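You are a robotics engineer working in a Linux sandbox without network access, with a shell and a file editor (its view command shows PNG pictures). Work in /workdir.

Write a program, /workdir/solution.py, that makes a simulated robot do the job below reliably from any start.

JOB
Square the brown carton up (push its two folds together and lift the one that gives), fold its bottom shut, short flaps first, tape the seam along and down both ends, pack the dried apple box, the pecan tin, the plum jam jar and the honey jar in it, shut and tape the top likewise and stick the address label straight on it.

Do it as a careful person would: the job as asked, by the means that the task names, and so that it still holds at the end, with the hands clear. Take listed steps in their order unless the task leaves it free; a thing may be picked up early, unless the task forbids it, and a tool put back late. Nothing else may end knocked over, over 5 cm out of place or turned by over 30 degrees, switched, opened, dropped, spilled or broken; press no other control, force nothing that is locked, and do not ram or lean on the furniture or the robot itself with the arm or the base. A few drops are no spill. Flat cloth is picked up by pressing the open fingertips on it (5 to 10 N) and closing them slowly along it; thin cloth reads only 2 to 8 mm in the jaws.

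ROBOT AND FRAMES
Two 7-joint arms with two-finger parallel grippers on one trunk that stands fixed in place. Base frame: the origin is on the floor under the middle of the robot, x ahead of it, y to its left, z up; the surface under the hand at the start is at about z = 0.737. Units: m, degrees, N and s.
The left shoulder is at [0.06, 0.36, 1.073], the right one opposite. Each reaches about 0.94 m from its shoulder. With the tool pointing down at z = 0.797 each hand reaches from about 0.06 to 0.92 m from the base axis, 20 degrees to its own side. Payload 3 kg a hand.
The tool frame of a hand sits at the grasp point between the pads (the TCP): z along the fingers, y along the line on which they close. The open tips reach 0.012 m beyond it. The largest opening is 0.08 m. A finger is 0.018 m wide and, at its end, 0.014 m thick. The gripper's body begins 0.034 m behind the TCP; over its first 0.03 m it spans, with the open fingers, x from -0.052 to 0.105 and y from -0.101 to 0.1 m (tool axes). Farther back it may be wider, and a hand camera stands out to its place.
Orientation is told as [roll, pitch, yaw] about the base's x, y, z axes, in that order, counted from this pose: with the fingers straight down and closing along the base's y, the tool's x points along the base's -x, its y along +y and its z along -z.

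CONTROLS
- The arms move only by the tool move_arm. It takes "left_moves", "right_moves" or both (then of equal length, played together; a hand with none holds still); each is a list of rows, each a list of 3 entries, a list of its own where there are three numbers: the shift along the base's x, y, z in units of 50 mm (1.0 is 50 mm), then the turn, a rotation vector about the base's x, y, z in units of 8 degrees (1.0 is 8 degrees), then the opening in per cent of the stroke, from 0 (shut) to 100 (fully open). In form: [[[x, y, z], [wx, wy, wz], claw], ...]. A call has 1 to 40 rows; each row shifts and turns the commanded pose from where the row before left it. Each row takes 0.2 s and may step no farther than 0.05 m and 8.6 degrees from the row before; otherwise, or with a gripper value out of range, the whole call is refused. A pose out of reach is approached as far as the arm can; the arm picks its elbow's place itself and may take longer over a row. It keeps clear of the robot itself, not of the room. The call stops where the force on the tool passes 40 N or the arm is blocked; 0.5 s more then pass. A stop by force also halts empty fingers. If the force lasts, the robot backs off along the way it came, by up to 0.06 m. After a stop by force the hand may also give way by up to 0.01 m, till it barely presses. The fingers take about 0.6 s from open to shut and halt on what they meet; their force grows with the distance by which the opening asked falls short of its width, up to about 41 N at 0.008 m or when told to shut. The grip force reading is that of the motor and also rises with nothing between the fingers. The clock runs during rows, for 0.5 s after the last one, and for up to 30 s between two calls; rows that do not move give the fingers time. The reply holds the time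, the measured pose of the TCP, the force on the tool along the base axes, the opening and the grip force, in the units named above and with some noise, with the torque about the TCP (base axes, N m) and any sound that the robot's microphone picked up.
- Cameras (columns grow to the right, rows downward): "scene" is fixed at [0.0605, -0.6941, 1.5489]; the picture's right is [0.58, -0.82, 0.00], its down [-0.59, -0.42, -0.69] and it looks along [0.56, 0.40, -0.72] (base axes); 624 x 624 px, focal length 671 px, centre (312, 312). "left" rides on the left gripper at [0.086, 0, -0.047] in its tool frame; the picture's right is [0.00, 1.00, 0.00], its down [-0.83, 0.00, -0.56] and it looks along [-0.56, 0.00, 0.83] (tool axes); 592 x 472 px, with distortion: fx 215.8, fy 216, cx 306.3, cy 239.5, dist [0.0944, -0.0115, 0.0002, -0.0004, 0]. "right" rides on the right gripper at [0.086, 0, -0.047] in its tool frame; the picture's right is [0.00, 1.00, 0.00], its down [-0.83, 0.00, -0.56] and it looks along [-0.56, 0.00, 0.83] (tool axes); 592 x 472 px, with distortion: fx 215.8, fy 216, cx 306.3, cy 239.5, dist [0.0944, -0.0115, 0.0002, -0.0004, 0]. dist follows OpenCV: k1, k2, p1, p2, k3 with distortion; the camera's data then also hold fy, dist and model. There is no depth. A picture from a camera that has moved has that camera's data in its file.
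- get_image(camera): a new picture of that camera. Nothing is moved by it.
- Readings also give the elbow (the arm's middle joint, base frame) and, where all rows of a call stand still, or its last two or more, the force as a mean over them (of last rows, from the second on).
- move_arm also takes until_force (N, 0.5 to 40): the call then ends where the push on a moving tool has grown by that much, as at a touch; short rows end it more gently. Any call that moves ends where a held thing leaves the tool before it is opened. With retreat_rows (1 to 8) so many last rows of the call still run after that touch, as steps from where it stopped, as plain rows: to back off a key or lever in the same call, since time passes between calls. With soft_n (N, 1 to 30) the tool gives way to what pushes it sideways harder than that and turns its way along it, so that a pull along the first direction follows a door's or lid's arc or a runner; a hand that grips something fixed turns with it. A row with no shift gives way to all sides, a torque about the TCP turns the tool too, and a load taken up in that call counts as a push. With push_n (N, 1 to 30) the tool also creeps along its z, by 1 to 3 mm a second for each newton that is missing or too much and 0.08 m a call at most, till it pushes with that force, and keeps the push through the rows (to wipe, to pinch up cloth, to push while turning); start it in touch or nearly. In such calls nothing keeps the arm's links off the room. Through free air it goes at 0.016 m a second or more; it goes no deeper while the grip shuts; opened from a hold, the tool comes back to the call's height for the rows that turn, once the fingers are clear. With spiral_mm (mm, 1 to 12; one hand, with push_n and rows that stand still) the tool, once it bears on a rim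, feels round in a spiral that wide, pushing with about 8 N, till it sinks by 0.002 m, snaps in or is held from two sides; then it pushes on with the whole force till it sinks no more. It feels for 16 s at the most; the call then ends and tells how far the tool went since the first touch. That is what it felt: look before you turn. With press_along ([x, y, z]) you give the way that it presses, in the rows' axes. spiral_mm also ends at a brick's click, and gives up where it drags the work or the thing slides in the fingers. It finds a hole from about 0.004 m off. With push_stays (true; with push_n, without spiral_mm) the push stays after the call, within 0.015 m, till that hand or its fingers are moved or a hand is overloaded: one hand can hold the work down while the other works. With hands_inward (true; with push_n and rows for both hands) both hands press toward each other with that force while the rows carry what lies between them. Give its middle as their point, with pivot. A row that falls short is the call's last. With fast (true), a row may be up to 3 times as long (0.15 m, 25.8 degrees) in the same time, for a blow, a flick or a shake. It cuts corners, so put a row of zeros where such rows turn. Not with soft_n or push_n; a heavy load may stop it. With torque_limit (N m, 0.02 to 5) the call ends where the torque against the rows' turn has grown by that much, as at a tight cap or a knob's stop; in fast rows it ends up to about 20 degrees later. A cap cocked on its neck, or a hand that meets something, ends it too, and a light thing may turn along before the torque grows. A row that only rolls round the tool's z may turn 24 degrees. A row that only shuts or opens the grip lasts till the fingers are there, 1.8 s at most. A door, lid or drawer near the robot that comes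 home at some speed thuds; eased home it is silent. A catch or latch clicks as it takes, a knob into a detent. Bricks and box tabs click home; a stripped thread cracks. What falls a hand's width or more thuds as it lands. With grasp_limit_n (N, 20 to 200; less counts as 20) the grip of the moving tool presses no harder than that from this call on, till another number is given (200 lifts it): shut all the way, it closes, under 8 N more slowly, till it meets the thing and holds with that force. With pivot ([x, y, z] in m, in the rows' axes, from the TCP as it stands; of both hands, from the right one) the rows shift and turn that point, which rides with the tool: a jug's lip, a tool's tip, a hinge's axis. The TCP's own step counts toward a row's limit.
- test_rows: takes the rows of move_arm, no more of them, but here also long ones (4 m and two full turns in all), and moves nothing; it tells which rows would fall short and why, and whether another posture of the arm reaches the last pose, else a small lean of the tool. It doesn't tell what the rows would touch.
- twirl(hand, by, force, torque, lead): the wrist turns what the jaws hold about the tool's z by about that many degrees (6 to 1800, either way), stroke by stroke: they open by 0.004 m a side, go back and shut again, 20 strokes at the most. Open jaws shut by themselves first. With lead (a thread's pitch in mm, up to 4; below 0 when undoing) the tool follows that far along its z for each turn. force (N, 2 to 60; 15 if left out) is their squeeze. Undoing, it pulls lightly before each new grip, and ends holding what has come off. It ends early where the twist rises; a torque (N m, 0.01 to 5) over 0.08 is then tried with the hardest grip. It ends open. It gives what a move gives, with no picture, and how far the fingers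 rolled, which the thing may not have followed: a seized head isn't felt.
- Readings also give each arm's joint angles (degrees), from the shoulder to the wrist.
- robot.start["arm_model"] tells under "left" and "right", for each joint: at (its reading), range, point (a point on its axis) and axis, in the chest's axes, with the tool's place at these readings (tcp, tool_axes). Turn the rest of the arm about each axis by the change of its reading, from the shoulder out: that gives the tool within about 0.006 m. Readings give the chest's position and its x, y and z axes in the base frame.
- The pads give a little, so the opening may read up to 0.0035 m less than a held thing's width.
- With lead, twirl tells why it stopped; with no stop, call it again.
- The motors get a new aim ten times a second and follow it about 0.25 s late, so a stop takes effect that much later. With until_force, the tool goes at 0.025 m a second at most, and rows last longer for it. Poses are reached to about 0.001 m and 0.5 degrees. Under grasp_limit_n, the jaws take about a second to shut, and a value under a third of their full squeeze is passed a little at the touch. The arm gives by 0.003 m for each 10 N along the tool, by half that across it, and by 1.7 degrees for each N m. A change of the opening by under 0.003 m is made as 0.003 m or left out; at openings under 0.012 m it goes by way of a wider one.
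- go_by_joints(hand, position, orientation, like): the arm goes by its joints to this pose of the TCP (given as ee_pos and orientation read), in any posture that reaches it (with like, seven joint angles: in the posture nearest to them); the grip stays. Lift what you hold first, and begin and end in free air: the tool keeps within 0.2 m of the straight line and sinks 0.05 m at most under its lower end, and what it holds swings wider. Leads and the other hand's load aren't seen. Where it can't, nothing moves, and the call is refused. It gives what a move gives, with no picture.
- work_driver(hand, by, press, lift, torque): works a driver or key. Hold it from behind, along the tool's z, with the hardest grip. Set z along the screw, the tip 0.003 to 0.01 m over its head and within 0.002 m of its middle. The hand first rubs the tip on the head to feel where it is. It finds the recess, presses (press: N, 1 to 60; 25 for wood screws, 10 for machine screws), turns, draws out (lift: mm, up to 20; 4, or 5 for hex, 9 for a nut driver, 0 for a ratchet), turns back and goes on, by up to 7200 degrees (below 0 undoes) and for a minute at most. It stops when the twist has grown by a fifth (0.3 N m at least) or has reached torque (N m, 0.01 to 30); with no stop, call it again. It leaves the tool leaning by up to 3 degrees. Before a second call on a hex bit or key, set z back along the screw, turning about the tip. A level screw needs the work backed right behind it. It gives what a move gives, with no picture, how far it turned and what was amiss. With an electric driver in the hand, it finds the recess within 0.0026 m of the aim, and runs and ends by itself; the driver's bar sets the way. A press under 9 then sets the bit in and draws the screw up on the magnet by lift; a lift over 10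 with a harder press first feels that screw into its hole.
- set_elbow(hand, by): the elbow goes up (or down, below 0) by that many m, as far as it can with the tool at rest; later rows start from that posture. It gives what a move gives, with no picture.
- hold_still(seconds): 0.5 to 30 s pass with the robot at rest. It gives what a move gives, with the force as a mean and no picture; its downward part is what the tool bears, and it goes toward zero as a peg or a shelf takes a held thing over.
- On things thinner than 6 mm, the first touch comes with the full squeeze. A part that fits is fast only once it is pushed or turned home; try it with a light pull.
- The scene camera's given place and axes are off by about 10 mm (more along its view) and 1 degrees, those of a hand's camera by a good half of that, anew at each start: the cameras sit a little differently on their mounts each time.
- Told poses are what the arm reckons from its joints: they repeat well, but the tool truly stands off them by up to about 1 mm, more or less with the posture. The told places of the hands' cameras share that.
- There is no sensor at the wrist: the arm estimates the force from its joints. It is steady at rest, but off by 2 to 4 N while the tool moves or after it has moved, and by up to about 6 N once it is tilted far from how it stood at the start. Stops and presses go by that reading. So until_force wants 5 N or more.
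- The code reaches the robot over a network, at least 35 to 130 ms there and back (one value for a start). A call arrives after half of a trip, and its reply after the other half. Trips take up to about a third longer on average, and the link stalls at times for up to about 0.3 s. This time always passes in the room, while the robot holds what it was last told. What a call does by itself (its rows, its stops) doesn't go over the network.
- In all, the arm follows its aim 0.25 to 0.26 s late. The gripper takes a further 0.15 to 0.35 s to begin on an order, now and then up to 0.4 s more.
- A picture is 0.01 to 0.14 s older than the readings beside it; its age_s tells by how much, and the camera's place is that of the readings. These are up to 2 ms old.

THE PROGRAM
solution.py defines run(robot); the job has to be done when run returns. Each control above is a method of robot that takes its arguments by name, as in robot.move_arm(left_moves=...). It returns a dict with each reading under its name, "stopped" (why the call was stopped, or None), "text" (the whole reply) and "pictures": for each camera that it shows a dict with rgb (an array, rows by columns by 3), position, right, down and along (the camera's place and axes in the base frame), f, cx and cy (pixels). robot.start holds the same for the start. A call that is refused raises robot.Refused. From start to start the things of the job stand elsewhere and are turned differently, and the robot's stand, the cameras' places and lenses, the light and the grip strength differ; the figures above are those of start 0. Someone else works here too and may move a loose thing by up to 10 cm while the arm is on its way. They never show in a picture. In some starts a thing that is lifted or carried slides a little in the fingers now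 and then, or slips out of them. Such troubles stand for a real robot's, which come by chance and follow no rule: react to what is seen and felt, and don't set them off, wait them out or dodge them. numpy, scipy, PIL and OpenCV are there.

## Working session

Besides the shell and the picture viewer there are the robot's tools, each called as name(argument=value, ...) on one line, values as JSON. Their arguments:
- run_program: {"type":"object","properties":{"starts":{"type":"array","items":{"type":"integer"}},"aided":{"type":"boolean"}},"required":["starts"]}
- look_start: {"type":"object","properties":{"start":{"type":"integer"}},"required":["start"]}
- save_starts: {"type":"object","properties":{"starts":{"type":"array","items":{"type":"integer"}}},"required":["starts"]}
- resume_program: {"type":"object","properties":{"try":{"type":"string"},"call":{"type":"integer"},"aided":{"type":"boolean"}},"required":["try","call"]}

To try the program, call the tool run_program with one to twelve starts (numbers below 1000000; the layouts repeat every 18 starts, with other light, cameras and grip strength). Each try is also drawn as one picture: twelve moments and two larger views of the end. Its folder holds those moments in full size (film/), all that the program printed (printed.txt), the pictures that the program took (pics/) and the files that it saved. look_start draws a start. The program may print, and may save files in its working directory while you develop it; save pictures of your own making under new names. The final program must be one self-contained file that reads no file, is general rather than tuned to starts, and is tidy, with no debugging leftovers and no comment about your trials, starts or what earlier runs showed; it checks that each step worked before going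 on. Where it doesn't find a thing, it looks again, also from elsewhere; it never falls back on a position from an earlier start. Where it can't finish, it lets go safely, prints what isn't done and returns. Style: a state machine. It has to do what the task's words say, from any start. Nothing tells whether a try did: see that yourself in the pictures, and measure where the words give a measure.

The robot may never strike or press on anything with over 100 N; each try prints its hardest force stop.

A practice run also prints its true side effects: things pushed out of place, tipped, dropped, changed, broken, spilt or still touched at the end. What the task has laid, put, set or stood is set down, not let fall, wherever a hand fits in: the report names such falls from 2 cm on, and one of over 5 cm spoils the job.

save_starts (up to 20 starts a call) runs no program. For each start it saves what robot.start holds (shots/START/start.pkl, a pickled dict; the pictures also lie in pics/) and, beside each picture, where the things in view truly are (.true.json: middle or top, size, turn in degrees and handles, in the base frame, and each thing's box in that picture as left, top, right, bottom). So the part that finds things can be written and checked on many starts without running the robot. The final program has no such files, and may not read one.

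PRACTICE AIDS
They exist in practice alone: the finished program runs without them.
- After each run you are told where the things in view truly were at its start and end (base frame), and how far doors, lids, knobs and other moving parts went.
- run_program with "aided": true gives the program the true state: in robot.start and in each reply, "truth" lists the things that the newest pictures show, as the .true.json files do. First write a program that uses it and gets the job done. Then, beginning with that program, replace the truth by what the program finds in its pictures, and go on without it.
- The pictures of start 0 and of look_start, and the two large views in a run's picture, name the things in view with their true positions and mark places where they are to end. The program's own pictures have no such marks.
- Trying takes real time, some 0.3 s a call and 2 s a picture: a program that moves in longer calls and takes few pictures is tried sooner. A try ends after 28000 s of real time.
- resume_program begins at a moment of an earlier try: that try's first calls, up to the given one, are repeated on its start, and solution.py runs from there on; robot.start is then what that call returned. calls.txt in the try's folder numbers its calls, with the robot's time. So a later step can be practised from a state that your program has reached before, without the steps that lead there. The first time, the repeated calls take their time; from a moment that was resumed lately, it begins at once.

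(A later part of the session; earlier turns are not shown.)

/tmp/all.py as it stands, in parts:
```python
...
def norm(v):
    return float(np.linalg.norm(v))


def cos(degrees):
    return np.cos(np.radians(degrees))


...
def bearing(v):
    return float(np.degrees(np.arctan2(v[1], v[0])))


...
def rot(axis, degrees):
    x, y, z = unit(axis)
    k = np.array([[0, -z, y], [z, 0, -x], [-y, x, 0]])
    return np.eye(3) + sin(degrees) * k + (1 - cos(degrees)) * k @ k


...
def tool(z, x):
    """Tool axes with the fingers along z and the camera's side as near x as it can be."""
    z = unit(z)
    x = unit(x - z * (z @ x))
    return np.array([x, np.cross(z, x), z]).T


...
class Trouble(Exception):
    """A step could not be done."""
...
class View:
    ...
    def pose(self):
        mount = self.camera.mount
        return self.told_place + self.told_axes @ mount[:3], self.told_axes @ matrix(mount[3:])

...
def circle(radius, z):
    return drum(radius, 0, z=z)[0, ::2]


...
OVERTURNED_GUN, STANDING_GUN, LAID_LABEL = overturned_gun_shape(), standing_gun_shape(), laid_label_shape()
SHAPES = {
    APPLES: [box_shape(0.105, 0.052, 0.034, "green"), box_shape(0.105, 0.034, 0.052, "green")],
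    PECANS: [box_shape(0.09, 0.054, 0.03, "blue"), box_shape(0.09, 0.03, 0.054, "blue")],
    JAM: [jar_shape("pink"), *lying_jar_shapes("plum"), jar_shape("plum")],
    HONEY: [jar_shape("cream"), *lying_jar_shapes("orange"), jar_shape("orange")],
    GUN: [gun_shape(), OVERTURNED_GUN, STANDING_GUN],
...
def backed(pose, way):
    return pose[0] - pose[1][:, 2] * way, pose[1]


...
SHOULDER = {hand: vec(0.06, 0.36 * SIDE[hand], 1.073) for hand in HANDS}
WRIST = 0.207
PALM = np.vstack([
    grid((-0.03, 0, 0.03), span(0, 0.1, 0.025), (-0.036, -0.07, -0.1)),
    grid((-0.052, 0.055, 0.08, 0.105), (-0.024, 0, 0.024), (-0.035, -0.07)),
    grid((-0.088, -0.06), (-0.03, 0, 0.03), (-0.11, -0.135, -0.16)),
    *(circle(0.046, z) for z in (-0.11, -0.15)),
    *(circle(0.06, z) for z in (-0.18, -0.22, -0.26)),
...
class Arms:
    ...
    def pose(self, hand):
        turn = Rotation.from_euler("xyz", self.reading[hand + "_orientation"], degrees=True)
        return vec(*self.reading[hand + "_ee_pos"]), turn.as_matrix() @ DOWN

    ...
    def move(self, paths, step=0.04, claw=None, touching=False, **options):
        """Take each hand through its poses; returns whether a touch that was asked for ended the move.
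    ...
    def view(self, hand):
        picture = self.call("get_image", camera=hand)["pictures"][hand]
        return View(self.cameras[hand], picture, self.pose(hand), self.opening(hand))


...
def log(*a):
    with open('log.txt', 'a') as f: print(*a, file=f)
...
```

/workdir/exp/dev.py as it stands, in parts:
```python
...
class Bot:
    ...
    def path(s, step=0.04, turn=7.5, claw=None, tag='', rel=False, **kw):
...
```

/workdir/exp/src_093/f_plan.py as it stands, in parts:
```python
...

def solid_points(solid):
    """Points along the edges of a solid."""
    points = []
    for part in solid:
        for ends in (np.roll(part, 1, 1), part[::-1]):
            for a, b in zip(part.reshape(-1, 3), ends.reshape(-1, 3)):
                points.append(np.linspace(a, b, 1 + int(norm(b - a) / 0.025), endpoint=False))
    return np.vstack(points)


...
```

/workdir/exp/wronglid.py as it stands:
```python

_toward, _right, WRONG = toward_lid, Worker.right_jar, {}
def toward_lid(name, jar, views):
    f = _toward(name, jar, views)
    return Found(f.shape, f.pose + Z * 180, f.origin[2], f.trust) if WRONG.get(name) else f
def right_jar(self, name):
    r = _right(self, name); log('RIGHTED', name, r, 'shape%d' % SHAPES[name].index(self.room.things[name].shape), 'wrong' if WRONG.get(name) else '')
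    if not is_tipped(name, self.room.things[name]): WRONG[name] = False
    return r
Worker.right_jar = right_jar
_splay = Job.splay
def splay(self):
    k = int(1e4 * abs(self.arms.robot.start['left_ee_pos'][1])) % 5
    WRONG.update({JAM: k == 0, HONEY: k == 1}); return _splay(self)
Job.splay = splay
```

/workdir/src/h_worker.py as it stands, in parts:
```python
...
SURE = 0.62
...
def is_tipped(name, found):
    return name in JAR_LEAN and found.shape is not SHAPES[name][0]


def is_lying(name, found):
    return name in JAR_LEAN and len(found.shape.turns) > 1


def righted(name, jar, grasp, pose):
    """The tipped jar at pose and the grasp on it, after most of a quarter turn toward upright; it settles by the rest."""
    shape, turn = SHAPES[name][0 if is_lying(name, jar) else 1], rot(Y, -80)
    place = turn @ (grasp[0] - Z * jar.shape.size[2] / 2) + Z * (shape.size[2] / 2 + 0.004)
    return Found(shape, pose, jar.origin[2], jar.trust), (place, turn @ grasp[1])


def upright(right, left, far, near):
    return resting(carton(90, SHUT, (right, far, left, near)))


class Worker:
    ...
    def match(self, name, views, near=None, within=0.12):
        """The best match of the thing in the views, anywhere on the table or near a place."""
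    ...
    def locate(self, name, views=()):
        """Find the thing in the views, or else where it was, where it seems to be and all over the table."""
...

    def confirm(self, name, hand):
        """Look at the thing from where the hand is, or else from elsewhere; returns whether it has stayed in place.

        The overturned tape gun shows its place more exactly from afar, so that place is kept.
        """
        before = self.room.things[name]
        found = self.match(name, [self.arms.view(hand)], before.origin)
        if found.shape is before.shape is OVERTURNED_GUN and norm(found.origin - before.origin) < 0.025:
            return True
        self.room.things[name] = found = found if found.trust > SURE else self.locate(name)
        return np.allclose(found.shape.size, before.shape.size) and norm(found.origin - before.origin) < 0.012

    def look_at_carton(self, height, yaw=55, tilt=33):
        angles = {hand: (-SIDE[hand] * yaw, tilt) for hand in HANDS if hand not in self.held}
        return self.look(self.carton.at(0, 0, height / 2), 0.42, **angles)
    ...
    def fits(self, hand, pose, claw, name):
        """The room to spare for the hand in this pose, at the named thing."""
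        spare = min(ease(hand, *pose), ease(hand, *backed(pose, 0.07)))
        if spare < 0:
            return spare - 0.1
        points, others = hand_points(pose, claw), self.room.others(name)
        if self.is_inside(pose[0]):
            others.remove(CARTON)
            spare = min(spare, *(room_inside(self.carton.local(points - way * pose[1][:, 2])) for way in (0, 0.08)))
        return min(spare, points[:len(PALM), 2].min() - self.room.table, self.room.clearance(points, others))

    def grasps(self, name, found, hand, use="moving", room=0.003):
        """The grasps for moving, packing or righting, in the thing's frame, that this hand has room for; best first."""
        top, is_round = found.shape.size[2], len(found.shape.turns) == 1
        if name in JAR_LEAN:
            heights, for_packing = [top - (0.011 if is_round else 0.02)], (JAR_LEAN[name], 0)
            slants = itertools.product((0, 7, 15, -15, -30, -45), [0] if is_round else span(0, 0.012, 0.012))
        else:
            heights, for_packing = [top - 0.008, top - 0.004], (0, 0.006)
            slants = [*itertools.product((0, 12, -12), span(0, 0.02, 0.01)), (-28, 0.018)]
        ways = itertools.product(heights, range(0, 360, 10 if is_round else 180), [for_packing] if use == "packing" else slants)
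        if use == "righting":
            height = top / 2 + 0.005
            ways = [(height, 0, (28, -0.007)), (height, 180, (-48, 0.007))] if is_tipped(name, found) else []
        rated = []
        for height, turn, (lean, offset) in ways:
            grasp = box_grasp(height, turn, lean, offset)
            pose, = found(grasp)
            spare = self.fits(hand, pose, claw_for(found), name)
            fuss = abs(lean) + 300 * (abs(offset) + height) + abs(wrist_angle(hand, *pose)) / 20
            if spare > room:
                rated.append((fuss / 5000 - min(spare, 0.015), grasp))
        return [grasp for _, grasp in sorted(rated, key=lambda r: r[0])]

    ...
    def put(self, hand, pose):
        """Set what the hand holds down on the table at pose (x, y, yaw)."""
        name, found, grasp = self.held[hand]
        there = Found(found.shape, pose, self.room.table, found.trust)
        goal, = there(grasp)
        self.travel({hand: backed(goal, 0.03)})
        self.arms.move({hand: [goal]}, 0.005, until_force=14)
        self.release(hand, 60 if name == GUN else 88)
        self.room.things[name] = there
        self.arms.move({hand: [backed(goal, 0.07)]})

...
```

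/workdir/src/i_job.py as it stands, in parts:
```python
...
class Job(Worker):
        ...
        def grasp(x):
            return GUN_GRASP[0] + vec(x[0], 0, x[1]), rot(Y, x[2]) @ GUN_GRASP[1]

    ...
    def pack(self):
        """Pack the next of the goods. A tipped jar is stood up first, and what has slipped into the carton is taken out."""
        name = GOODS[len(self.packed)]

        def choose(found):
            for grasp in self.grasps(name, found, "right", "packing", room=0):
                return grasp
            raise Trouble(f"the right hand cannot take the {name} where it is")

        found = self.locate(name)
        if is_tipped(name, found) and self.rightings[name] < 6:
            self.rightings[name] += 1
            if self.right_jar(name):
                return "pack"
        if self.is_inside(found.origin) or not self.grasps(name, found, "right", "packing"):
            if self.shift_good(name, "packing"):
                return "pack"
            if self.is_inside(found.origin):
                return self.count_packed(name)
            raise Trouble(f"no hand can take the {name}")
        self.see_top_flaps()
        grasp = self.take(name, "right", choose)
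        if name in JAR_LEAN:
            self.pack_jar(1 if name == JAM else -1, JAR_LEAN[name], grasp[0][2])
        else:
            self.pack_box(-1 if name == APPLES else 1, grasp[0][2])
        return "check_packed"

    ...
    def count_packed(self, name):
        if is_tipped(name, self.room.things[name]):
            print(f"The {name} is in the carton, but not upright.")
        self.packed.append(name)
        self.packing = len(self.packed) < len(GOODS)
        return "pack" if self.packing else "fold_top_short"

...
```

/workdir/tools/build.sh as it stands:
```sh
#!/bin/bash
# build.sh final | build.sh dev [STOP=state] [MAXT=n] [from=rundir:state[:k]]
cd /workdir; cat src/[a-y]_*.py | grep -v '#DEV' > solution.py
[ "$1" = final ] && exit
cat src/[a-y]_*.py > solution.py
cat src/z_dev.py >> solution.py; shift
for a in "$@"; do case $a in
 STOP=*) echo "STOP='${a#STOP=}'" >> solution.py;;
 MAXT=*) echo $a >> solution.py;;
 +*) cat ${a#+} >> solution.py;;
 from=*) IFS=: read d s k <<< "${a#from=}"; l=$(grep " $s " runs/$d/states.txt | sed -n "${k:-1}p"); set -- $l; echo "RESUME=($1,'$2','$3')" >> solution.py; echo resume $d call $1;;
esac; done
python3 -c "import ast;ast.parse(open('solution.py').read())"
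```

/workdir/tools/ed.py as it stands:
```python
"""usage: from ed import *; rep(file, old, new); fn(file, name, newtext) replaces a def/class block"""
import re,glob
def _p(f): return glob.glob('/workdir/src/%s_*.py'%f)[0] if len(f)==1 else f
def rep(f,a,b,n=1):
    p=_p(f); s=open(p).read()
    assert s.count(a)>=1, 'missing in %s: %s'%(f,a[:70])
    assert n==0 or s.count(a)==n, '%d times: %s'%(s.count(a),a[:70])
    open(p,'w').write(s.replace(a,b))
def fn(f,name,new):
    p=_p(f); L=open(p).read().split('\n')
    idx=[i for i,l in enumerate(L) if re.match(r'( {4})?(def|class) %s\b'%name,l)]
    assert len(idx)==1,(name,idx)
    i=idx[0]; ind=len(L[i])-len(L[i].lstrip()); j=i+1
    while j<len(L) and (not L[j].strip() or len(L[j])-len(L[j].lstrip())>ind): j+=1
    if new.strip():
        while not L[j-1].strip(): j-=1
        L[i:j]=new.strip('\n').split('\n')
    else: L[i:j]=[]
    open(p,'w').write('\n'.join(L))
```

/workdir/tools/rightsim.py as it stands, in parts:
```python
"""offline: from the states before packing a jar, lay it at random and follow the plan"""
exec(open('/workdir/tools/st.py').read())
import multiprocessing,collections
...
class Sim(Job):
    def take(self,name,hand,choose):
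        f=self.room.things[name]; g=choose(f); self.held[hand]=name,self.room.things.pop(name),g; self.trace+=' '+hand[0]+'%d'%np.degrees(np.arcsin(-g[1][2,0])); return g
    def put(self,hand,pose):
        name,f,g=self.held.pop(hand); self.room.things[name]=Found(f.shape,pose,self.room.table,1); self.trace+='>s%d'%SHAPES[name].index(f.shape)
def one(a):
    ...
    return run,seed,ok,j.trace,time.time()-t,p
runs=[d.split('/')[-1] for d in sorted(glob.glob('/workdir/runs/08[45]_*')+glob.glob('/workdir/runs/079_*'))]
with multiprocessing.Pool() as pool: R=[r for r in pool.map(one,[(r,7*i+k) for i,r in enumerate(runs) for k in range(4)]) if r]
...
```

```bash
cd /workdir && show(){ awk '/^== pack/{c++} /see plum jam/&&c>=3{p=1} p' runs/094_start$1/log.txt; }; for s in 1200 1201 1202 1203 1204 1205 1206 1207 1208 1209 1210; do echo -n "#### $s "; show $s | grep "see .* jar.*trust 0.[5-9]\|RIGHTED\|TROUBLE\|== check" | sed -E 's/ *see (....).* jar [-0-9.]*,[-0-9.]*,(-?[0-9]*)\.[0-9]* trust 0(\...) shape(.).*(tilt[0-9]*)/\1:s\4\3y\2\/\5/; s/ *see (....).* jar .* trust 0(\...) shape(.).*/\1:s\3\2/; s/RIGHTED .* jar /R/; s/TROUBLE pack (.{14}).*/T(\1)/; s/== check.*/CHECK/; s/tilt/t/; s/ shape/>/' | tr '\n' ' '; echo; done
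```

```text
#### 1200 plum:s2.83y137/t90 plum:s2.79y139/t90 RTrue>2  plum:s1.82y138/t90 plum:s2.72y140/t90 RTrue>0  plum:s0.97 plum:s0.83 CHECK plum:s0.97 hone:s1.88y144/t90 hone:s2.67y503/t90 RTrue>0  hone:s0.99 CHECK hone:s0.88 
#### 1201 plum:s2.82y291/t90 plum:s1.76y289/t90 RTrue>1  plum:s2.83y424/t90 plum:s2.58y423/t90 plum:s2.84y424/t90 RTrue>0  plum:s0.98 plum:s0.82 CHECK plum:s0.95 hone:s1.85y365/t90 hone:s1.67y363/t90 RTrue>0 wrong hone:s3.88y-0/t180 hone:s1.54y189/t180 hone:s3.80y0/t180 RTrue>1  hone:s1.88y-1/t90 hone:s1.84y-0/t90 RTrue>0  hone:s0.86 CHECK hone:s0.87 
#### 1202 plum:s2.79y303/t90 plum:s2.74y303/t90 RTrue>2  plum:s2.86y36/t90 plum:s1.79y34/t90 RTrue>0  plum:s0.95 plum:s0.85 CHECK plum:s0.93 hone:s2.87y111/t90 hone:s2.63y288/t90 T(there is no ro) hone:s2.86y109/t90 hone:s2.62y288/t90 hone:s2.84y108/t90 RTrue>0  hone:s0.87 CHECK hone:s0.88 
#### 1203 plum:s0.93 plum:s0.88 CHECK plum:s0.88 hone:s2.87y124/t90 hone:s2.69y125/t90 RTrue>0  hone:s0.96 hone:s0.80 CHECK hone:s0.86 
#### 1204 plum:s1.84y243/t90 plum:s2.81y249/t90 RTrue>2  plum:s1.86y204/t90 plum:s1.68y206/t90 RTrue>0  plum:s0.89 plum:s0.90 plum:s0.84 CHECK plum:s0.96 hone:s2.87y80/t90 hone:s2.72y259/t90 RTrue>0  hone:s3.83y-0/t180 hone:s3.61y-2/t180 hone:s3.83y0/t180 RTrue>1  hone:s1.87y-0/t90 hone:s1.55y-2/t90 hone:s1.87y-0/t90 RTrue>0  hone:s0.98 hone:s0.92 CHECK hone:s0.83 
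#### 1205 plum:s2.85y119/t90 plum:s2.63y119/t90 RTrue>0  plum:s0.89 plum:s0.87 CHECK plum:s0.96 hone:s2.88y462/t90 hone:s2.69y462/t90 RTrue>0 wrong hone:s3.88y-0/t170 hone:s3.57y5/t170 hone:s3.86y0/t170 RTrue>1  hone:s1.86y-0/t90 hone:s1.58y-0/t90 hone:s1.86y-0/t90 RTrue>0  hone:s0.90 CHECK hone:s0.87 
#### 1206 plum:s2.85y305/t90 plum:s1.85y305/t90 RTrue>1 wrong plum:s2.87y217/t90 plum:s2.64y575/t90 RTrue>0 wrong plum:s3.77y0/t170 plum:s3.78y0/t170 RTrue>3  plum:s3.78y0/t180 plum:s3.74y1/t180 RTrue>3  plum:s3.78y0/t180 plum:s3.75y-0/t180 RTrue>3  plum:s3.80y0/t180 plum:s3.76y2/t180 RTrue>3  plum:s3.76y0/t180 plum:s3.75y1/t180 CHECK plum:s3.81y-0/t180 hone:s1.84y24/t90 hone:s1.81y20/t90 RTrue>0  hone:s0.98 hone:s0.94 CHECK hone:s0.85 
#### 1207 plum:s1.86y133/t90 plum:s1.71y133/t90 RTrue>0  plum:s0.93 plum:s0.90 CHECK plum:s0.98 hone:s1.88y383/t90 hone:s1.75y382/t90 RTrue>0 wrong hone:s3.88y0/t180 hone:s0.75y4/t180 T(there is no ro) hone:s3.86y-0/t180 hone:s0.70y2/t180 T(there is no ro) hone:s3.86y-0/t180 hone:s0.68y2/t180 T(there is no ro) hone:s3.85y-0/t180 hone:s0.67y2/t180 T(there is no ro) hone:s3.88y-0/t180 hone:s0.75y2/t180 T(there is no ro) hone:s3.88y-0/t180 hone:s3.78y-0/t180 CHECK hone:s0.93y1/t180 
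#### 1208 plum:s1.88y214/t90 plum:s1.57y213/t90 plum:s1.87y214/t90 RTrue>0  plum:s0.95 plum:s0.87 CHECK plum:s0.76 hone:s1.87y132/t90 hone:s1.81y124/t90 T(there is no ro) hone:s1.87y126/t90 hone:s2.75y123/t90 RTrue>2  hone:s1.87y168/t90 hone:s1.65y168/t90 T(stopped in row) hone:s1.86y164/t90 hone:s1.70y165/t90 RTrue>0  hone:s0.88 hone:s0.93 CHECK hone:s0.87 
#### 1209 plum:s0.91 plum:s0.99 plum:s0.87 plum:s0.95 CHECK plum:s0.93 hone:s1.87y137/t90 hone:s2.74y315/t90 T(there is no ro) hone:s2.87y133/t90 hone:s2.74y315/t90 T(there is no ro) hone:s2.87y133/t90 hone:s2.75y315/t90 T(there is no ro) hone:s1.87y136/t90 hone:s1.71y-43/t90 T(there is no ro) hone:s1.87y137/t90 hone:s2.71y495/t90 RTrue>0  hone:s0.98 hone:s0.95 CHECK hone:s0.85 
#### 1210 plum:s2.84y265/t90 plum:s2.82y267/t90 RTrue>2  plum:s2.82y226/t90 plum:s1.73y224/t90 RTrue>0  plum:s0.92 plum:s0.83 CHECK plum:s3.53 hone:s1.83y293/t90 hone:s2.77y288/t90 RTrue>2 wrong hone:s2.79y243/t90 hone:s2.67y243/t90 RTrue>0 wrong hone:s3.82y0/t180 hone:s3.86y-2/t180 RTrue>3  hone:s3.83y-0/t180 hone:s3.84y-2/t180 RTrue>3  hone:s3.82y-0/t179 hone:s1.52y166/t179 hone:s3.85y-0/t179 RTrue>1  hone:s1.86y0/t90 hone:s1.83y-0/t90 RTrue>1  hone:s1.87y-0/t90 hone:s1.76y0/t90 CHECK hone:s2.57y249/t90 
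```

```bash
cd /workdir && grep -n "self.fits(" src/*.py | cut -c1-110; grep "leant\|passed its limit\|blocked" runs/094_start120*/log.txt runs/094_start1210/log.txt | sed -E 's/runs.094_start//; s/ftf.*!!//' | cut -c1-190; grep -B3 "passed its limit" runs/094_start1202/log.txt | cut -c1-120
cat > /tmp/e.py <<'E'
import sys; sys.path.insert(0,'/workdir/tools')
from ed import *
rep('f','''def solid_points(solid):
''','''def forearm_points(hand, pose):
    """Points under the lowest way that the arm can take from the wrist to the shoulder."""
    wrist = backed(pose, WRIST)[0]
    hub = wrist + 0.088 * tool(pose[1][:, 2], SHOULDER[hand] - wrist)[:, 0]
    return (np.linspace(hub, SHOULDER[hand], 15)[:, None] + circle(0.11, -0.065)).reshape(-1, 3)


def solid_points(solid):
''')
rep('h','''        return min(spare, points[:len(PALM), 2].min()''','''        if pose[1][2, 2] > -cos(20):
            points = np.vstack([points, forearm_points(hand, pose)])
        return min(spare, points[:len(PALM), 2].min()''')
rep('h','''    shape, turn = SHAPES[name][0 if is_lying(name, jar) else 1], rot(Y, -80)
''','''    shape = SHAPES[name][0 if is_lying(name, jar) else 1]
    turn = rot(Y, -80) @ rot(Z, -bearing(-grasp[1][:, 2]))
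''')
rep('h','''        ways = itertools.product(heights, range(0, 360, 10 if is_round else 180), [for_packing] if use == "packing" else slants)
        if use == "righting":
            height = top / 2 + 0.005
            ways = [(height, 0, (28, -0.007)), (height, 180, (-48, 0.007))] if is_tipped(name, found) else []
''','''        turns = range(0, 360, 10 if is_round else 180)
        ways = itertools.product(heights, turns, [for_packing] if use == "packing" else slants)
        if use == "righting":
            ways = [(top / 2 + 0.005, turn + back, slant) for turn in turns[::3] if is_tipped(name, found)
                    for back, slant in ((0, (28, -0.007)), (180, (-48, 0.007)))]
''')
fn('h','confirm','''
    def confirm(self, name, hand):
        """Look at the thing from where the hand is, or else from elsewhere; returns whether it has stayed in place.

        The overturned tape gun and a tipped jar show more exactly from afar how they lie, so that is kept.
        """
        before = self.room.things[name]
        found = self.match(name, [self.arms.view(hand)], before.origin)
        moved, tipped = norm(found.origin - before.origin), is_tipped(name, before)
        if found.shape is before.shape is OVERTURNED_GUN and moved < 0.025 or tipped and moved < 0.005:
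            return True
        self.room.things[name] = found = found if found.trust > SURE and not tipped else self.locate(name)
        return np.allclose(found.shape.size, before.shape.size) and norm(found.origin - before.origin) < 0.012
''')
rep('i','''        if is_tipped(name, self.room.things[name]):
            print(f"The {name} is in the carton, but not upright.")
''','')
rep('i','''                return self.count_packed(name)
            raise Trouble(f"no hand''','''                print(f"The {name} stays in the carton as it fell.")
                return self.count_packed(name)
            raise Trouble(f"no hand''')
rep('i','''        grasp = self.take(name, "right", choose)
''','''        grasp = self.take(name, "right", choose)
        if is_tipped(name, self.held["right"][1]):
            print(f"The {name} could not be stood up and is packed as it lies.")
''')
E
python3 /tmp/e.py; sed -i "s/Found(f.shape,pose,self.room.table,1); self.trace/Found(f.shape,pose*(1,1,len(f.shape.turns)>1),self.room.table,1); self.trace/; s#glob.glob('/workdir/runs/079_\*')#glob.glob('/workdir/runs/079_*')+glob.glob('/workdir/runs/094_*')#; s/^print(collections.*/print(collections.Counter(''.join(w[0] for w in r[3].split()) for r in R).most_common())/" tools/rightsim.py; OMP_NUM_THREADS=1 python3 tools/rightsim.py
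```

```text
src/h_worker.py:270:            spare = self.fits(hand, pose, claw_for(found), name)
src/h_worker.py:336:                        and self.fits(hand, there(grasp)[0], 88, name) > kept / 3
src/h_worker.py:385:        hand, hold = max(holds, key=lambda way: min(0.012, self.fits(way[0], found(way[1])
src/h_worker.py:391:                            and self.fits(hand, f(hold)[0], 30, name) > 0.002 for f in pat
src/i_job.py:126:        pose = next(((place, DOWN) for place in places if self.fits("right", (place, DOWN), 2
src/i_job.py:710:            self.fits(way[0], feeder(label_pinch(-0.04, 0.01, way[1]))[0], 50, LABEL),
1202/log.txt:#387 put L 600,119,762 F0,0,-1 w50  stopped in row 7 (left hand): the force on the tool passed its limit at 40 N (the readings are from after the stop); the commanded pose is no
#384 take L 620,120,762 F-1,0,0 w50 ftf-49 c508,-460,784 y-179 t90  
#385 take L 619,120,792 F-0,-0,-3 w50 ftf-49 c508,-460,784 y-179 t90  
#386 >put L 601,120,793 F-1,0,-2 w50 ftf-49 c508,-460,784 y-179 t90  
#387 put L 600,119,762 F0,0,-1 w50 ftf-49 c508,-460,784 y-179 t90 !! stopped in row 7 (left hand): the force on the tool
140 of 140 max time 5
[('ll', 66), ('l', 54), ('lll', 7), ('rl', 7), ('rlll', 3), ('llll', 3)]
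```

```bash
cd /workdir && cat > /tmp/e.py <<'E'
import sys; sys.path.insert(0,'/workdir/tools')
from ed import *
rep('h','if pose[1][2, 2] > -cos(20):','if name in GOODS and pose[1][2, 2] > -cos(20):')
rep('h','''        self.arms.move({hand: [goal]}, 0.005, until_force=14)
''','''        self.arms.move({hand: [backed(goal, way) for way in (0.005, 0.003, 0.002, 0.001, 0)]}, 0.005, until_force=14)
''')
E
python3 /tmp/e.py
cat > tools/jarlog.sh <<'E'
#!/bin/bash
# jarlog.sh RUN : one line per start on the jars' packing (dev build), then contacts
for d in /workdir/runs/$1_*; do echo -n "## ${d: -4} "; awk '/^== pack/{c=1} /see plum jam/&&c{p=1} p' $d/log.txt | grep "see .* jar.*trust 0.[5-9]\|RIGHTED\|TROUBLE\|== check" | sed -E 's/ *see (.).* jar .* trust 0(\...) shape(.).*(tilt[0-9]*)/\1\3\2\4/; s/ *see (.).* jar .* trust 0(\...) shape(.).*/\1\3\2/; s/RIGHTED .* jar /R/; s/TROUBLE pack (.{14}).*/T(\1)/; s/== check.*/CHECK/; s/tilt/t/; s/True shape/>/' | tr '\n' ' '; echo; done
grep "leant\|passed its limit\|blocked" /workdir/runs/$1_*/log.txt | sed -E 's/.*_start//; s/ftf.*!!//' | cut -c1-170
E
chmod +x tools/jarlog.sh
tools/build.sh dev STOP=fold_top_short MAXT=8 +exp/tip2.py +exp/wronglid.py
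```

```text
(no output)
```

run_program(starts=[1206,1207,1209,1210,1211,1212,1213,1214,1215,1216,1217], aided=true)

```text
start 1206: the program ran to its end; ended at 1065 s after 485 calls; force stops 0; side effects: none; picture: runs/095_start1206/film.png
truly, at the start (base frame, m): brown carton middle [0.626, -0.223, 0.733], turned -100.0 degrees; dried apple box middle [0.572, 0.027, 0.749], turned -103.0 degrees; brown carton inside top [0.582, -0.215, 0.82], turned -100.0 degrees; pecan tin middle [0.679, 0.162, 0.747], turned -87.0 degrees; plum jam jar middle [0.661, 0.063, 0.76], turned 106.0 degrees; honey jar middle [0.492, 0.071, 0.76], turned 81.0 degrees; address label middle [0.788, 0.063, 0.807], turned -72.0 degrees; brown carton back wall middle [0.596, -0.39, 0.743], turned to 178.0 degrees (shut 90.0, open 0.0); brown carton back bottom flap middle [0.503, -0.374, 0.743], turned to 0.0 degrees (shut 90.0, open 0.0); brown carton right wall middle [0.59, -0.425, 0.736], turned to 2.0 degrees (shut 90.0, open 0.0); brown carton back top flap middle [0.688, -0.407, 0.743], turned to 0.0 degrees (shut 90.0, open 0.0); brown carton right bottom flap middle [0.501, -0.409, 0.736], turned to -0.0 degrees (shut 90.0, open 0.0); brown carton left wall middle [0.632, -0.189, 0.74], turned to 2.0 degrees (shut 90.0, open 0.0); brown carton front bottom flap middle [0.533, -0.207, 0.733], turned to 0.0 degrees (shut 90.0, open 0.0); brown carton left bottom flap middle [0.543, -0.173, 0.74], turned to 0.0 degrees (shut 90.0, open 0.0); brown carton right top flap middle [0.678, -0.441, 0.736], turned to -0.0 degrees (shut 90.0, open 0.0)
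truly, at the end (base frame, m): brown carton middle [0.588, -0.269, 0.784], turned -171.0 degrees; dried apple box middle [0.483, -0.223, 0.756], turned -79.0 degrees; brown carton inside top [0.573, -0.184, 0.739], turned -171.0 degrees; pecan tin middle [0.665, -0.191, 0.754], turned 100.0 degrees; plum jam jar middle [0.563, -0.144, 0.764], turned 160.0 degrees; honey jar middle [0.574, -0.213, 0.764], turned -1.0 degrees; address label middle [0.788, 0.063, 0.807], turned -72.0 degrees; brown carton front top flap middle [0.593, -0.302, 0.863], turned to -49.2 degrees (shut 90.0, open 0.0); brown carton back top flap middle [0.553, -0.099, 0.878], turned to -0.3 degrees (shut 90.0, open 0.0); brown carton right top flap middle [0.45, -0.205, 0.874], turned to -0.2 degrees (shut 90.0, open 0.0); brown carton left top flap middle [0.691, -0.164, 0.874], turned to -0.4 degrees (shut 90.0, open 0.0); brown carton back wall middle [0.553, -0.099, 0.784], turned to 92.2 degrees (shut 90.0, open 0.0); brown carton right wall middle [0.45, -0.204, 0.784], turned to 87.8 degrees (shut 90.0, open 0.0); brown carton left wall middle [0.691, -0.164, 0.784], turned to 87.8 degrees (shut 90.0, open 0.0); brown carton front bottom flap middle [0.581, -0.227, 0.733], turned to 90.1 degrees (shut 90.0, open 0.0); brown carton back bottom flap middle [0.56, -0.142, 0.733], turned to 90.2 degrees (shut 90.0, open 0.0)
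truly, parts that move: brown carton back wall turns from 90 (shut) to 0 (open) degrees: 178 at the start, 45 to 178 on the way, 92.2 at the end; brown carton back bottom flap turns from 90 (shut) to 0 (open) degrees: 0 at the start, 0 to 90.3 on the way, 90.2 at the end; brown carton right wall turns from 90 (shut) to 0 (open) degrees: 2 at the start, 2 to 135 on the way, 87.8 at the end; brown carton back top flap turns from 90 (shut) to 0 (open) degrees: 0 at the start, -5.8 to 1.2 on the way, -0.3 at the end; brown carton right bottom flap turns from 90 (shut) to 0 (open) degrees: -0 at the start, -0 to 145.6 on the way, 89.9 at the end; brown carton left wall turns from 90 (shut) to 0 (open) degrees: 2 at the start, 2 to 135 on the way, 87.8 at the end; brown carton front bottom flap turns from 90 (shut) to 0 (open) degrees: 0 at the start, -0.1 to 90.3 on the way, 90.1 at the end; brown carton left bottom flap turns from 90 (shut) to 0 (open) degrees: 0 at the start, 0 to 145.6 on the way, 89.9 at the end

start 1207: the program ran to its end; ended at 1002 s after 457 calls; force stops 0; side effects: none; picture: runs/095_start1207/film.png
truly, at the start (base frame, m): brown carton middle [0.588, -0.268, 0.733], turned -81.0 degrees; dried apple box middle [0.553, 0.027, 0.748], turned -87.0 degrees; brown carton inside top [0.544, -0.275, 0.82], turned -81.0 degrees; pecan tin middle [0.668, 0.029, 0.746], turned -162.0 degrees; plum jam jar middle [0.579, -0.08, 0.76], turned 87.0 degrees; honey jar middle [0.465, -0.135, 0.76], turned -51.0 degrees; address label middle [0.849, -0.068, 0.806], turned -77.0 degrees; brown carton front bottom flap middle [0.495, -0.282, 0.733], turned to 0.0 degrees (shut 90.0, open 0.0); brown carton left bottom flap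 middle [0.493, -0.247, 0.74], turned to 0.0 degrees (shut 90.0, open 0.0); brown carton back bottom flap middle [0.521, -0.45, 0.743], turned to 0.0 degrees (shut 90.0, open 0.0); brown carton right bottom flap middle [0.53, -0.484, 0.736], turned to -0.0 degrees (shut 90.0, open 0.0); brown carton left wall middle [0.582, -0.233, 0.74], turned to 2.0 degrees (shut 90.0, open 0.0); brown carton back wall middle [0.614, -0.436, 0.743], turned to 178.0 degrees (shut 90.0, open 0.0); brown carton right wall middle [0.619, -0.471, 0.736], turned to 2.0 degrees (shut 90.0, open 0.0); label feeder middle [0.874, -0.062, 0.769], turned -77.0 degrees; brown carton left top flap middle [0.671, -0.22, 0.74], turned to 0.0 degrees (shut 90.0, open 0.0)
truly, at the end (base frame, m): brown carton middle [0.604, -0.347, 0.784], turned 173.0 degrees; dried apple box middle [0.518, -0.272, 0.756], turned 84.0 degrees; brown carton inside top [0.615, -0.261, 0.739], turned 173.0 degrees; pecan tin middle [0.702, -0.298, 0.754], turned -95.0 degrees; plum jam jar middle [0.618, -0.219, 0.763], turned 113.0 degrees; honey jar middle [0.608, -0.291, 0.763], turned 15.0 degrees; address label middle [0.849, -0.068, 0.806], turned -77.0 degrees; brown carton front top flap middle [0.6, -0.38, 0.863], turned to -48.8 degrees (shut 90.0, open 0.0); brown carton back top flap middle [0.62, -0.174, 0.877], turned to -0.4 degrees (shut 90.0, open 0.0); brown carton right top flap middle [0.491, -0.246, 0.874], turned to -0.1 degrees (shut 90.0, open 0.0); brown carton left top flap middle [0.734, -0.276, 0.874], turned to -1.2 degrees (shut 90.0, open 0.0); brown carton back wall middle [0.62, -0.174, 0.784], turned to 92.3 degrees (shut 90.0, open 0.0); brown carton left wall middle [0.733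, -0.276, 0.784], turned to 87.7 degrees (shut 90.0, open 0.0); brown carton right wall middle [0.491, -0.246, 0.784], turned to 87.7 degrees (shut 90.0, open 0.0); brown carton front bottom flap middle [0.61, -0.305, 0.733], turned to 90.2 degrees (shut 90.0, open 0.0); brown carton back bottom flap middle [0.614, -0.217, 0.733], turned to 90.2 degrees (shut 90.0, open 0.0)
truly, parts that move: brown carton front bottom flap turns from 90 (shut) to 0 (open) degrees: 0 at the start, 0 to 90.3 on the way, 90.2 at the end; brown carton left bottom flap turns from 90 (shut) to 0 (open) degrees: 0 at the start, 0 to 147.7 on the way, 89.9 at the end; brown carton back bottom flap turns from 90 (shut) to 0 (open) degrees: 0 at the start, 0 to 90.3 on the way, 90.2 at the end; brown carton right bottom flap turns from 90 (shut) to 0 (open) degrees: -0 at the start, -0 to 146.3 on the way, 89.9 at the end; brown carton left wall turns from 90 (shut) to 0 (open) degrees: 2 at the start, 2 to 135 on the way, 87.7 at the end; brown carton back wall turns from 90 (shut) to 0 (open) degrees: 178 at the start, 45 to 178 on the way, 92.3 at the end; brown carton right wall turns from 90 (shut) to 0 (open) degrees: 2 at the start, 2 to 135 on the way, 87.7 at the end; brown carton left top flap turns from 90 (shut) to 0 (open) degrees: 0 at the start, -1.2 to 0 on the way, -1.2 at the end

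start 1209: the program ran to its end; ended at 983 s after 467 calls; force stops 0; side effects: none; picture: runs/095_start1209/film.png
truly, at the start (base frame, m): brown carton middle [0.637, -0.069, 0.732], turned -83.0 degrees; dried apple box middle [0.531, 0.323, 0.747], turned 49.0 degrees; brown carton inside top [0.593, -0.075, 0.819], turned -83.0 degrees; pecan tin middle [0.662, 0.188, 0.745], turned 19.0 degrees; plum jam jar middle [0.628, 0.27, 0.759], turned 92.0 degrees; honey jar middle [0.555, 0.163, 0.759], turned 120.0 degrees; address label middle [0.788, 0.193, 0.805], turned -109.0 degrees; brown carton back wall middle [0.658, -0.238, 0.742], turned to 178.0 degrees (shut 90.0, open 0.0); brown carton back bottom flap middle [0.565, -0.25, 0.742], turned to 0.0 degrees (shut 90.0, open 0.0); brown carton right wall middle [0.663, -0.273, 0.735], turned to 2.0 degrees (shut 90.0, open 0.0); brown carton right bottom flap middle [0.574, -0.284, 0.735], turned to -0.0 degrees (shut 90.0, open 0.0); brown carton back top flap middle [0.752, -0.226, 0.742], turned to 0.0 degrees (shut 90.0, open 0.0); brown carton front bottom flap middle [0.544, -0.081, 0.732], turned to 0.0 degrees (shut 90.0, open 0.0); brown carton right top flap middle [0.752, -0.261, 0.735], turned to -0.0 degrees (shut 90.0, open 0.0); brown carton left wall middle [0.633, -0.035, 0.739], turned to 2.0 degrees (shut 90.0, open 0.0); brown carton left bottom flap middle [0.543, -0.046, 0.739], turned to 0.0 degrees (shut 90.0, open 0.0)
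truly, at the end (base frame, m): brown carton middle [0.612, -0.308, 0.783], turned 176.0 degrees; dried apple box middle [0.521, -0.239, 0.755], turned -93.0 degrees; brown carton inside top [0.618, -0.222, 0.738], turned 176.0 degrees; pecan tin middle [0.706, -0.251, 0.753], turned -93.0 degrees; plum jam jar middle [0.619, -0.183, 0.762], turned -37.0 degrees; honey jar middle [0.613, -0.25, 0.762], turned -134.0 degrees; address label middle [0.788, 0.193, 0.805], turned -109.0 degrees; brown carton front top flap middle [0.609, -0.341, 0.861], turned to -49.4 degrees (shut 90.0, open 0.0); brown carton back top flap middle [0.618, -0.135, 0.877], turned to -0.2 degrees (shut 90.0, open 0.0); brown carton left top flap middle [0.737, -0.23, 0.873], turned to -1.0 degrees (shut 90.0, open 0.0); brown carton right top flap middle [0.493, -0.213, 0.873], turned to -0.0 degrees (shut 90.0, open 0.0); brown carton back wall middle [0.618, -0.135, 0.783], turned to 92.2 degrees (shut 90.0, open 0.0); brown carton left wall middle [0.736, -0.23, 0.783], turned to 87.8 degrees (shut 90.0, open 0.0); brown carton right wall middle [0.493, -0.213, 0.783], turned to 87.8 degrees (shut 90.0, open 0.0); brown carton front bottom flap middle [0.615, -0.265, 0.732], turned to 90.2 degrees (shut 90.0, open 0.0); brown carton back bottom flap middle [0.615, -0.178, 0.732], turned to 90.2 degrees (shut 90.0, open 0.0)
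truly, parts that move: brown carton back wall turns from 90 (shut) to 0 (open) degrees: 178 at the start, 45 to 178 on the way, 92.2 at the end; brown carton back bottom flap turns from 90 (shut) to 0 (open) degrees: 0 at the start, 0 to 90.3 on the way, 90.2 at the end; brown carton right wall turns from 90 (shut) to 0 (open) degrees: 2 at the start, 2 to 135 on the way, 87.8 at the end; brown carton right bottom flap turns from 90 (shut) to 0 (open) degrees: -0 at the start, -0 to 144.1 on the way, 89.9 at the end; brown carton back top flap turns from 90 (shut) to 0 (open) degrees: 0 at the start, -5.2 to 0.7 on the way, -0.2 at the end; brown carton front bottom flap turns from 90 (shut) to 0 (open) degrees: 0 at the start, 0 to 90.3 on the way, 90.2 at the end; brown carton right top flap turns from 90 (shut) to 0 (open) degrees: -0 at the start, -0 to -0 on the way, -0 at the end; brown carton left wall turns from 90 (shut) to 0 (open) degrees: 2 at the start, 2 to 135 on the way, 87.8 at the end
Trying to make room for the carton: stopped in row 3 (left hand): the held thing left the tool; the commanded pose is now the measured one
Trying to tape the bottom: stopped in row 5 (right hand): the held thing left the tool; the commanded pose is now the measured one
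Trying to pack the goods: stopped in row 3 (left hand): the held thing left the tool; the commanded pose is now the measured one

start 1210: the program ran to its end; ended at 1152 s after 535 calls; force stops 0; side effects: none; picture: runs/095_start1210/film.png
truly, at the start (base frame, m): brown carton middle [0.693, -0.065, 0.735], turned -73.0 degrees; dried apple box middle [0.564, 0.147, 0.75], turned -101.0 degrees; brown carton inside top [0.651, -0.078, 0.822], turned -73.0 degrees; pecan tin middle [0.559, 0.279, 0.748], turned -96.0 degrees; plum jam jar middle [0.5, 0.03, 0.762], turned -50.0 degrees; honey jar middle [0.708, 0.142, 0.762], turned 117.0 degrees; address label middle [0.712, 0.28, 0.808], turned -99.0 degrees; brown carton back bottom flap middle [0.653, -0.255, 0.745], turned to 0.0 degrees (shut 90.0, open 0.0); brown carton front bottom flap middle [0.604, -0.093, 0.735], turned to 0.0 degrees (shut 90.0, open 0.0); brown carton left bottom flap middle [0.597, -0.058, 0.742], turned to 0.0 degrees (shut 90.0, open 0.0); brown carton back wall middle [0.743, -0.228, 0.745], turned to 178.0 degrees (shut 90.0, open 0.0); brown carton right bottom flap middle [0.667, -0.288, 0.738], turned to -0.0 degrees (shut 90.0, open 0.0); brown carton left wall middle [0.683, -0.032, 0.742], turned to 2.0 degrees (shut 90.0, open 0.0); brown carton right wall middle [0.753, -0.262, 0.738], turned to 2.0 degrees (shut 90.0, open 0.0); brown carton back top flap middle [0.833, -0.2, 0.745], turned to 0.0 degrees (shut 90.0, open 0.0); brown carton front top flap middle [0.783, -0.038, 0.735], turned to 0.0 degrees (shut 90.0, open 0.0)
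truly, at the end (base frame, m): brown carton middle [0.624, -0.321, 0.786], turned 167.0 degrees; dried apple box middle [0.546, -0.237, 0.758], turned 79.0 degrees; brown carton inside top [0.643, -0.236, 0.741], turned 167.0 degrees; pecan tin middle [0.727, -0.277, 0.756], turned 78.0 degrees; plum jam jar middle [0.649, -0.194, 0.765], turned 19.0 degrees; honey jar middle [0.634, -0.265, 0.765], turned -23.0 degrees; brown carton front top flap middle [0.617, -0.352, 0.865], turned to -48.9 degrees (shut 90.0, open 0.0); brown carton back top flap middle [0.658, -0.15, 0.879], turned to -0.1 degrees (shut 90.0, open 0.0); brown carton right top flap middle [0.522, -0.209, 0.876], turned to -0.1 degrees (shut 90.0, open 0.0); brown carton left top flap middle [0.76, -0.262, 0.876], turned to -0.4 degrees (shut 90.0, open 0.0); brown carton back wall middle [0.658, -0.15, 0.786], turned to 91.5 degrees (shut 90.0, open 0.0); brown carton right wall middle [0.522, -0.209, 0.786], turned to 88.5 degrees (shut 90.0, open 0.0); brown carton left wall middle [0.76, -0.262, 0.786], turned to 88.5 degrees (shut 90.0, open 0.0); brown carton front bottom flap middle [0.634, -0.279, 0.735], turned to 90.2 degrees (shut 90.0, open 0.0); brown carton back bottom flap middle [0.649, -0.193, 0.735], turned to 90.2 degrees (shut 90.0, open 0.0); brown carton right bottom flap middle [0.565, -0.217, 0.739], turned to 89.9 degrees (shut 90.0, open 0.0)
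truly, parts that move: brown carton back bottom flap turns from 90 (shut) to 0 (open) degrees: 0 at the start, 0 to 90.3 on the way, 90.2 at the end; brown carton front bottom flap turns from 90 (shut) to 0 (open) degrees: 0 at the start, -0.1 to 90.3 on the way, 90.2 at the end; brown carton left bottom flap turns from 90 (shut) to 0 (open) degrees: 0 at the start, 0 to 147.1 on the way, 89.9 at the end; brown carton back wall turns from 90 (shut) to 0 (open) degrees: 178 at the start, 45 to 178 on the way, 91.5 at the end; brown carton right bottom flap turns from 90 (shut) to 0 (open) degrees: -0 at the start, -0 to 143.1 on the way, 89.9 at the end; brown carton left wall turns from 90 (shut) to 0 (open) degrees: 2 at the start, 2 to 135 on the way, 88.5 at the end; brown carton right wall turns from 90 (shut) to 0 (open) degrees: 2 at the start, 2 to 135 on the way, 88.5 at the end; brown carton back top flap turns from 90 (shut) to 0 (open) degrees: 0 at the start, -5.4 to 1 on the way, -0.1 at the end

start 1211: the program ran to its end; ended at 1904 s after 765 calls; force stops 0; side effects: none; picture: runs/095_start1211/film.png
truly, at the start (base frame, m): brown carton middle [0.622, -0.127, 0.743], turned -90.0 degrees; dried apple box middle [0.473, 0.182, 0.759], turned -56.0 degrees; brown carton inside top [0.577, -0.127, 0.83], turned -90.0 degrees; pecan tin middle [0.586, 0.219, 0.757], turned -176.0 degrees; plum jam jar middle [0.573, 0.138, 0.77], turned -98.0 degrees; honey jar middle [0.476, 0.031, 0.77], turned -84.0 degrees; address label middle [0.714, 0.138, 0.817], turned -90.0 degrees; brown carton front bottom flap middle [0.528, -0.126, 0.743], turned to 0.0 degrees (shut 90.0, open 0.0); brown carton left bottom flap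 middle [0.532, -0.091, 0.75], turned to 0.0 degrees (shut 90.0, open 0.0); brown carton back bottom flap middle [0.527, -0.296, 0.753], turned to 0.0 degrees (shut 90.0, open 0.0); brown carton left wall middle [0.622, -0.092, 0.75], turned to 2.0 degrees (shut 90.0, open 0.0); brown carton right bottom flap middle [0.531, -0.331, 0.746], turned to -0.0 degrees (shut 90.0, open 0.0); brown carton back wall middle [0.621, -0.297, 0.753], turned to 178.0 degrees (shut 90.0, open 0.0); brown carton right wall middle [0.621, -0.332, 0.746], turned to 2.0 degrees (shut 90.0, open 0.0); brown carton left top flap middle [0.712, -0.092, 0.75], turned to 0.0 degrees (shut 90.0, open 0.0); brown carton front top flap middle [0.716, -0.127, 0.743], turned to 0.0 degrees (shut 90.0, open 0.0)
truly, at the end (base frame, m): brown carton middle [0.542, -0.152, 0.794], turned -180.0 degrees; dried apple box middle [0.445, -0.09, 0.766], turned 93.0 degrees; brown carton inside top [0.541, -0.066, 0.75], turned -180.0 degrees; pecan tin middle [0.631, -0.087, 0.764], turned 91.0 degrees; plum jam jar middle [0.818, -0.045, 0.767], turned -97.0 degrees; honey jar middle [0.722, 0.281, 0.767], turned 171.0 degrees; address label middle [0.714, 0.138, 0.817], turned -90.0 degrees; brown carton left top flap middle [0.661, -0.064, 0.884], turned to -1.1 degrees (shut 90.0, open 0.0); brown carton left wall middle [0.66, -0.065, 0.794], turned to 87.8 degrees (shut 90.0, open 0.0); label feeder middle [0.74, 0.138, 0.779], turned -90.0 degrees; brown carton left bottom flap middle [0.617, -0.067, 0.747], turned to 89.7 degrees (shut 90.0, open 0.0); leaflet middle [0.99, -0.229, 0.874], turned -90.0 degrees; brown carton back top flap middle [0.534, 0.022, 0.888], turned to -1.2 degrees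 (shut 90.0, open 0.0); brown carton back wall middle [0.534, 0.021, 0.794], turned to 92.2 degrees (shut 90.0, open 0.0); brown carton back bottom flap middle [0.535, -0.022, 0.743], turned to 90.0 degrees (shut 90.0, open 0.0); brown carton front bottom flap middle [0.542, -0.109, 0.743], turned to 90.0 degrees (shut 90.0, open 0.0)
truly, parts that move: brown carton front bottom flap turns from 90 (shut) to 0 (open) degrees: 0 at the start, 0 to 90.3 on the way, 90 at the end; brown carton left bottom flap turns from 90 (shut) to 0 (open) degrees: 0 at the start, -0.1 to 145.6 on the way, 89.7 at the end; brown carton back bottom flap turns from 90 (shut) to 0 (open) degrees: 0 at the start, 0 to 90.3 on the way, 90 at the end; brown carton left wall turns from 90 (shut) to 0 (open) degrees: 2 at the start, 2 to 135 on the way, 87.8 at the end; brown carton right bottom flap turns from 90 (shut) to 0 (open) degrees: -0 at the start, -0 to 144.8 on the way, 89.7 at the end; brown carton back wall turns from 90 (shut) to 0 (open) degrees: 178 at the start, 45 to 178 on the way, 92.2 at the end; brown carton right wall turns from 90 (shut) to 0 (open) degrees: 2 at the start, 2 to 135 on the way, 87.8 at the end; brown carton left top flap turns from 90 (shut) to 0 (open) degrees: 0 at the start, -7.8 to 2.7 on the way, -1.1 at the end
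Trying to pack the goods: the fingers do not get round the plum jam jar
Trying to pack the goods: the fingers do not get round the plum jam jar
Trying to pack the goods: the fingers do not get round the plum jam jar
Trying to pack the goods: the fingers do not get round the plum jam jar
Trying to pack the goods: the fingers do not get round the plum jam jar
Trying to pack the goods: the fingers do not get round the plum jam jar
Trying to pack the goods: the fingers do not get round the plum jam jar
Trying to pack the goods: the fingers do not get round the plum jam jar

start 1212: the program ran to its end; ended at 984 s after 466 calls; force stops 0; side effects: none; picture: runs/095_start1212/film.png
truly, at the start (base frame, m): brown carton middle [0.454, -0.181, 0.741], turned -70.0 degrees; dried apple box middle [0.344, 0.191, 0.756], turned -89.0 degrees; brown carton inside top [0.412, -0.197, 0.828], turned -70.0 degrees; pecan tin middle [0.448, 0.237, 0.754], turned -69.0 degrees; plum jam jar middle [0.493, 0.058, 0.768], turned -89.0 degrees; honey jar middle [0.394, 0.026, 0.768], turned -93.0 degrees; address label middle [0.597, 0.122, 0.815], turned -79.0 degrees; label feeder middle [0.623, 0.127, 0.777], turned -79.0 degrees; brown carton back top flap middle [0.601, -0.308, 0.751], turned to 0.0 degrees (shut 90.0, open 0.0); brown carton front top flap middle [0.542, -0.149, 0.741], turned to 0.0 degrees (shut 90.0, open 0.0); brown carton left top flap middle [0.526, -0.117, 0.748], turned to 0.0 degrees (shut 90.0, open 0.0); brown carton back wall middle [0.513, -0.341, 0.751], turned to 178.0 degrees (shut 90.0, open 0.0); brown carton left wall middle [0.442, -0.148, 0.748], turned to 2.0 degrees (shut 90.0, open 0.0); brown carton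 right top flap middle [0.609, -0.342, 0.744], turned to -0.0 degrees (shut 90.0, open 0.0); brown carton right wall middle [0.525, -0.374, 0.744], turned to 2.0 degrees (shut 90.0, open 0.0); brown carton back bottom flap middle [0.425, -0.373, 0.751], turned to 0.0 degrees (shut 90.0, open 0.0)
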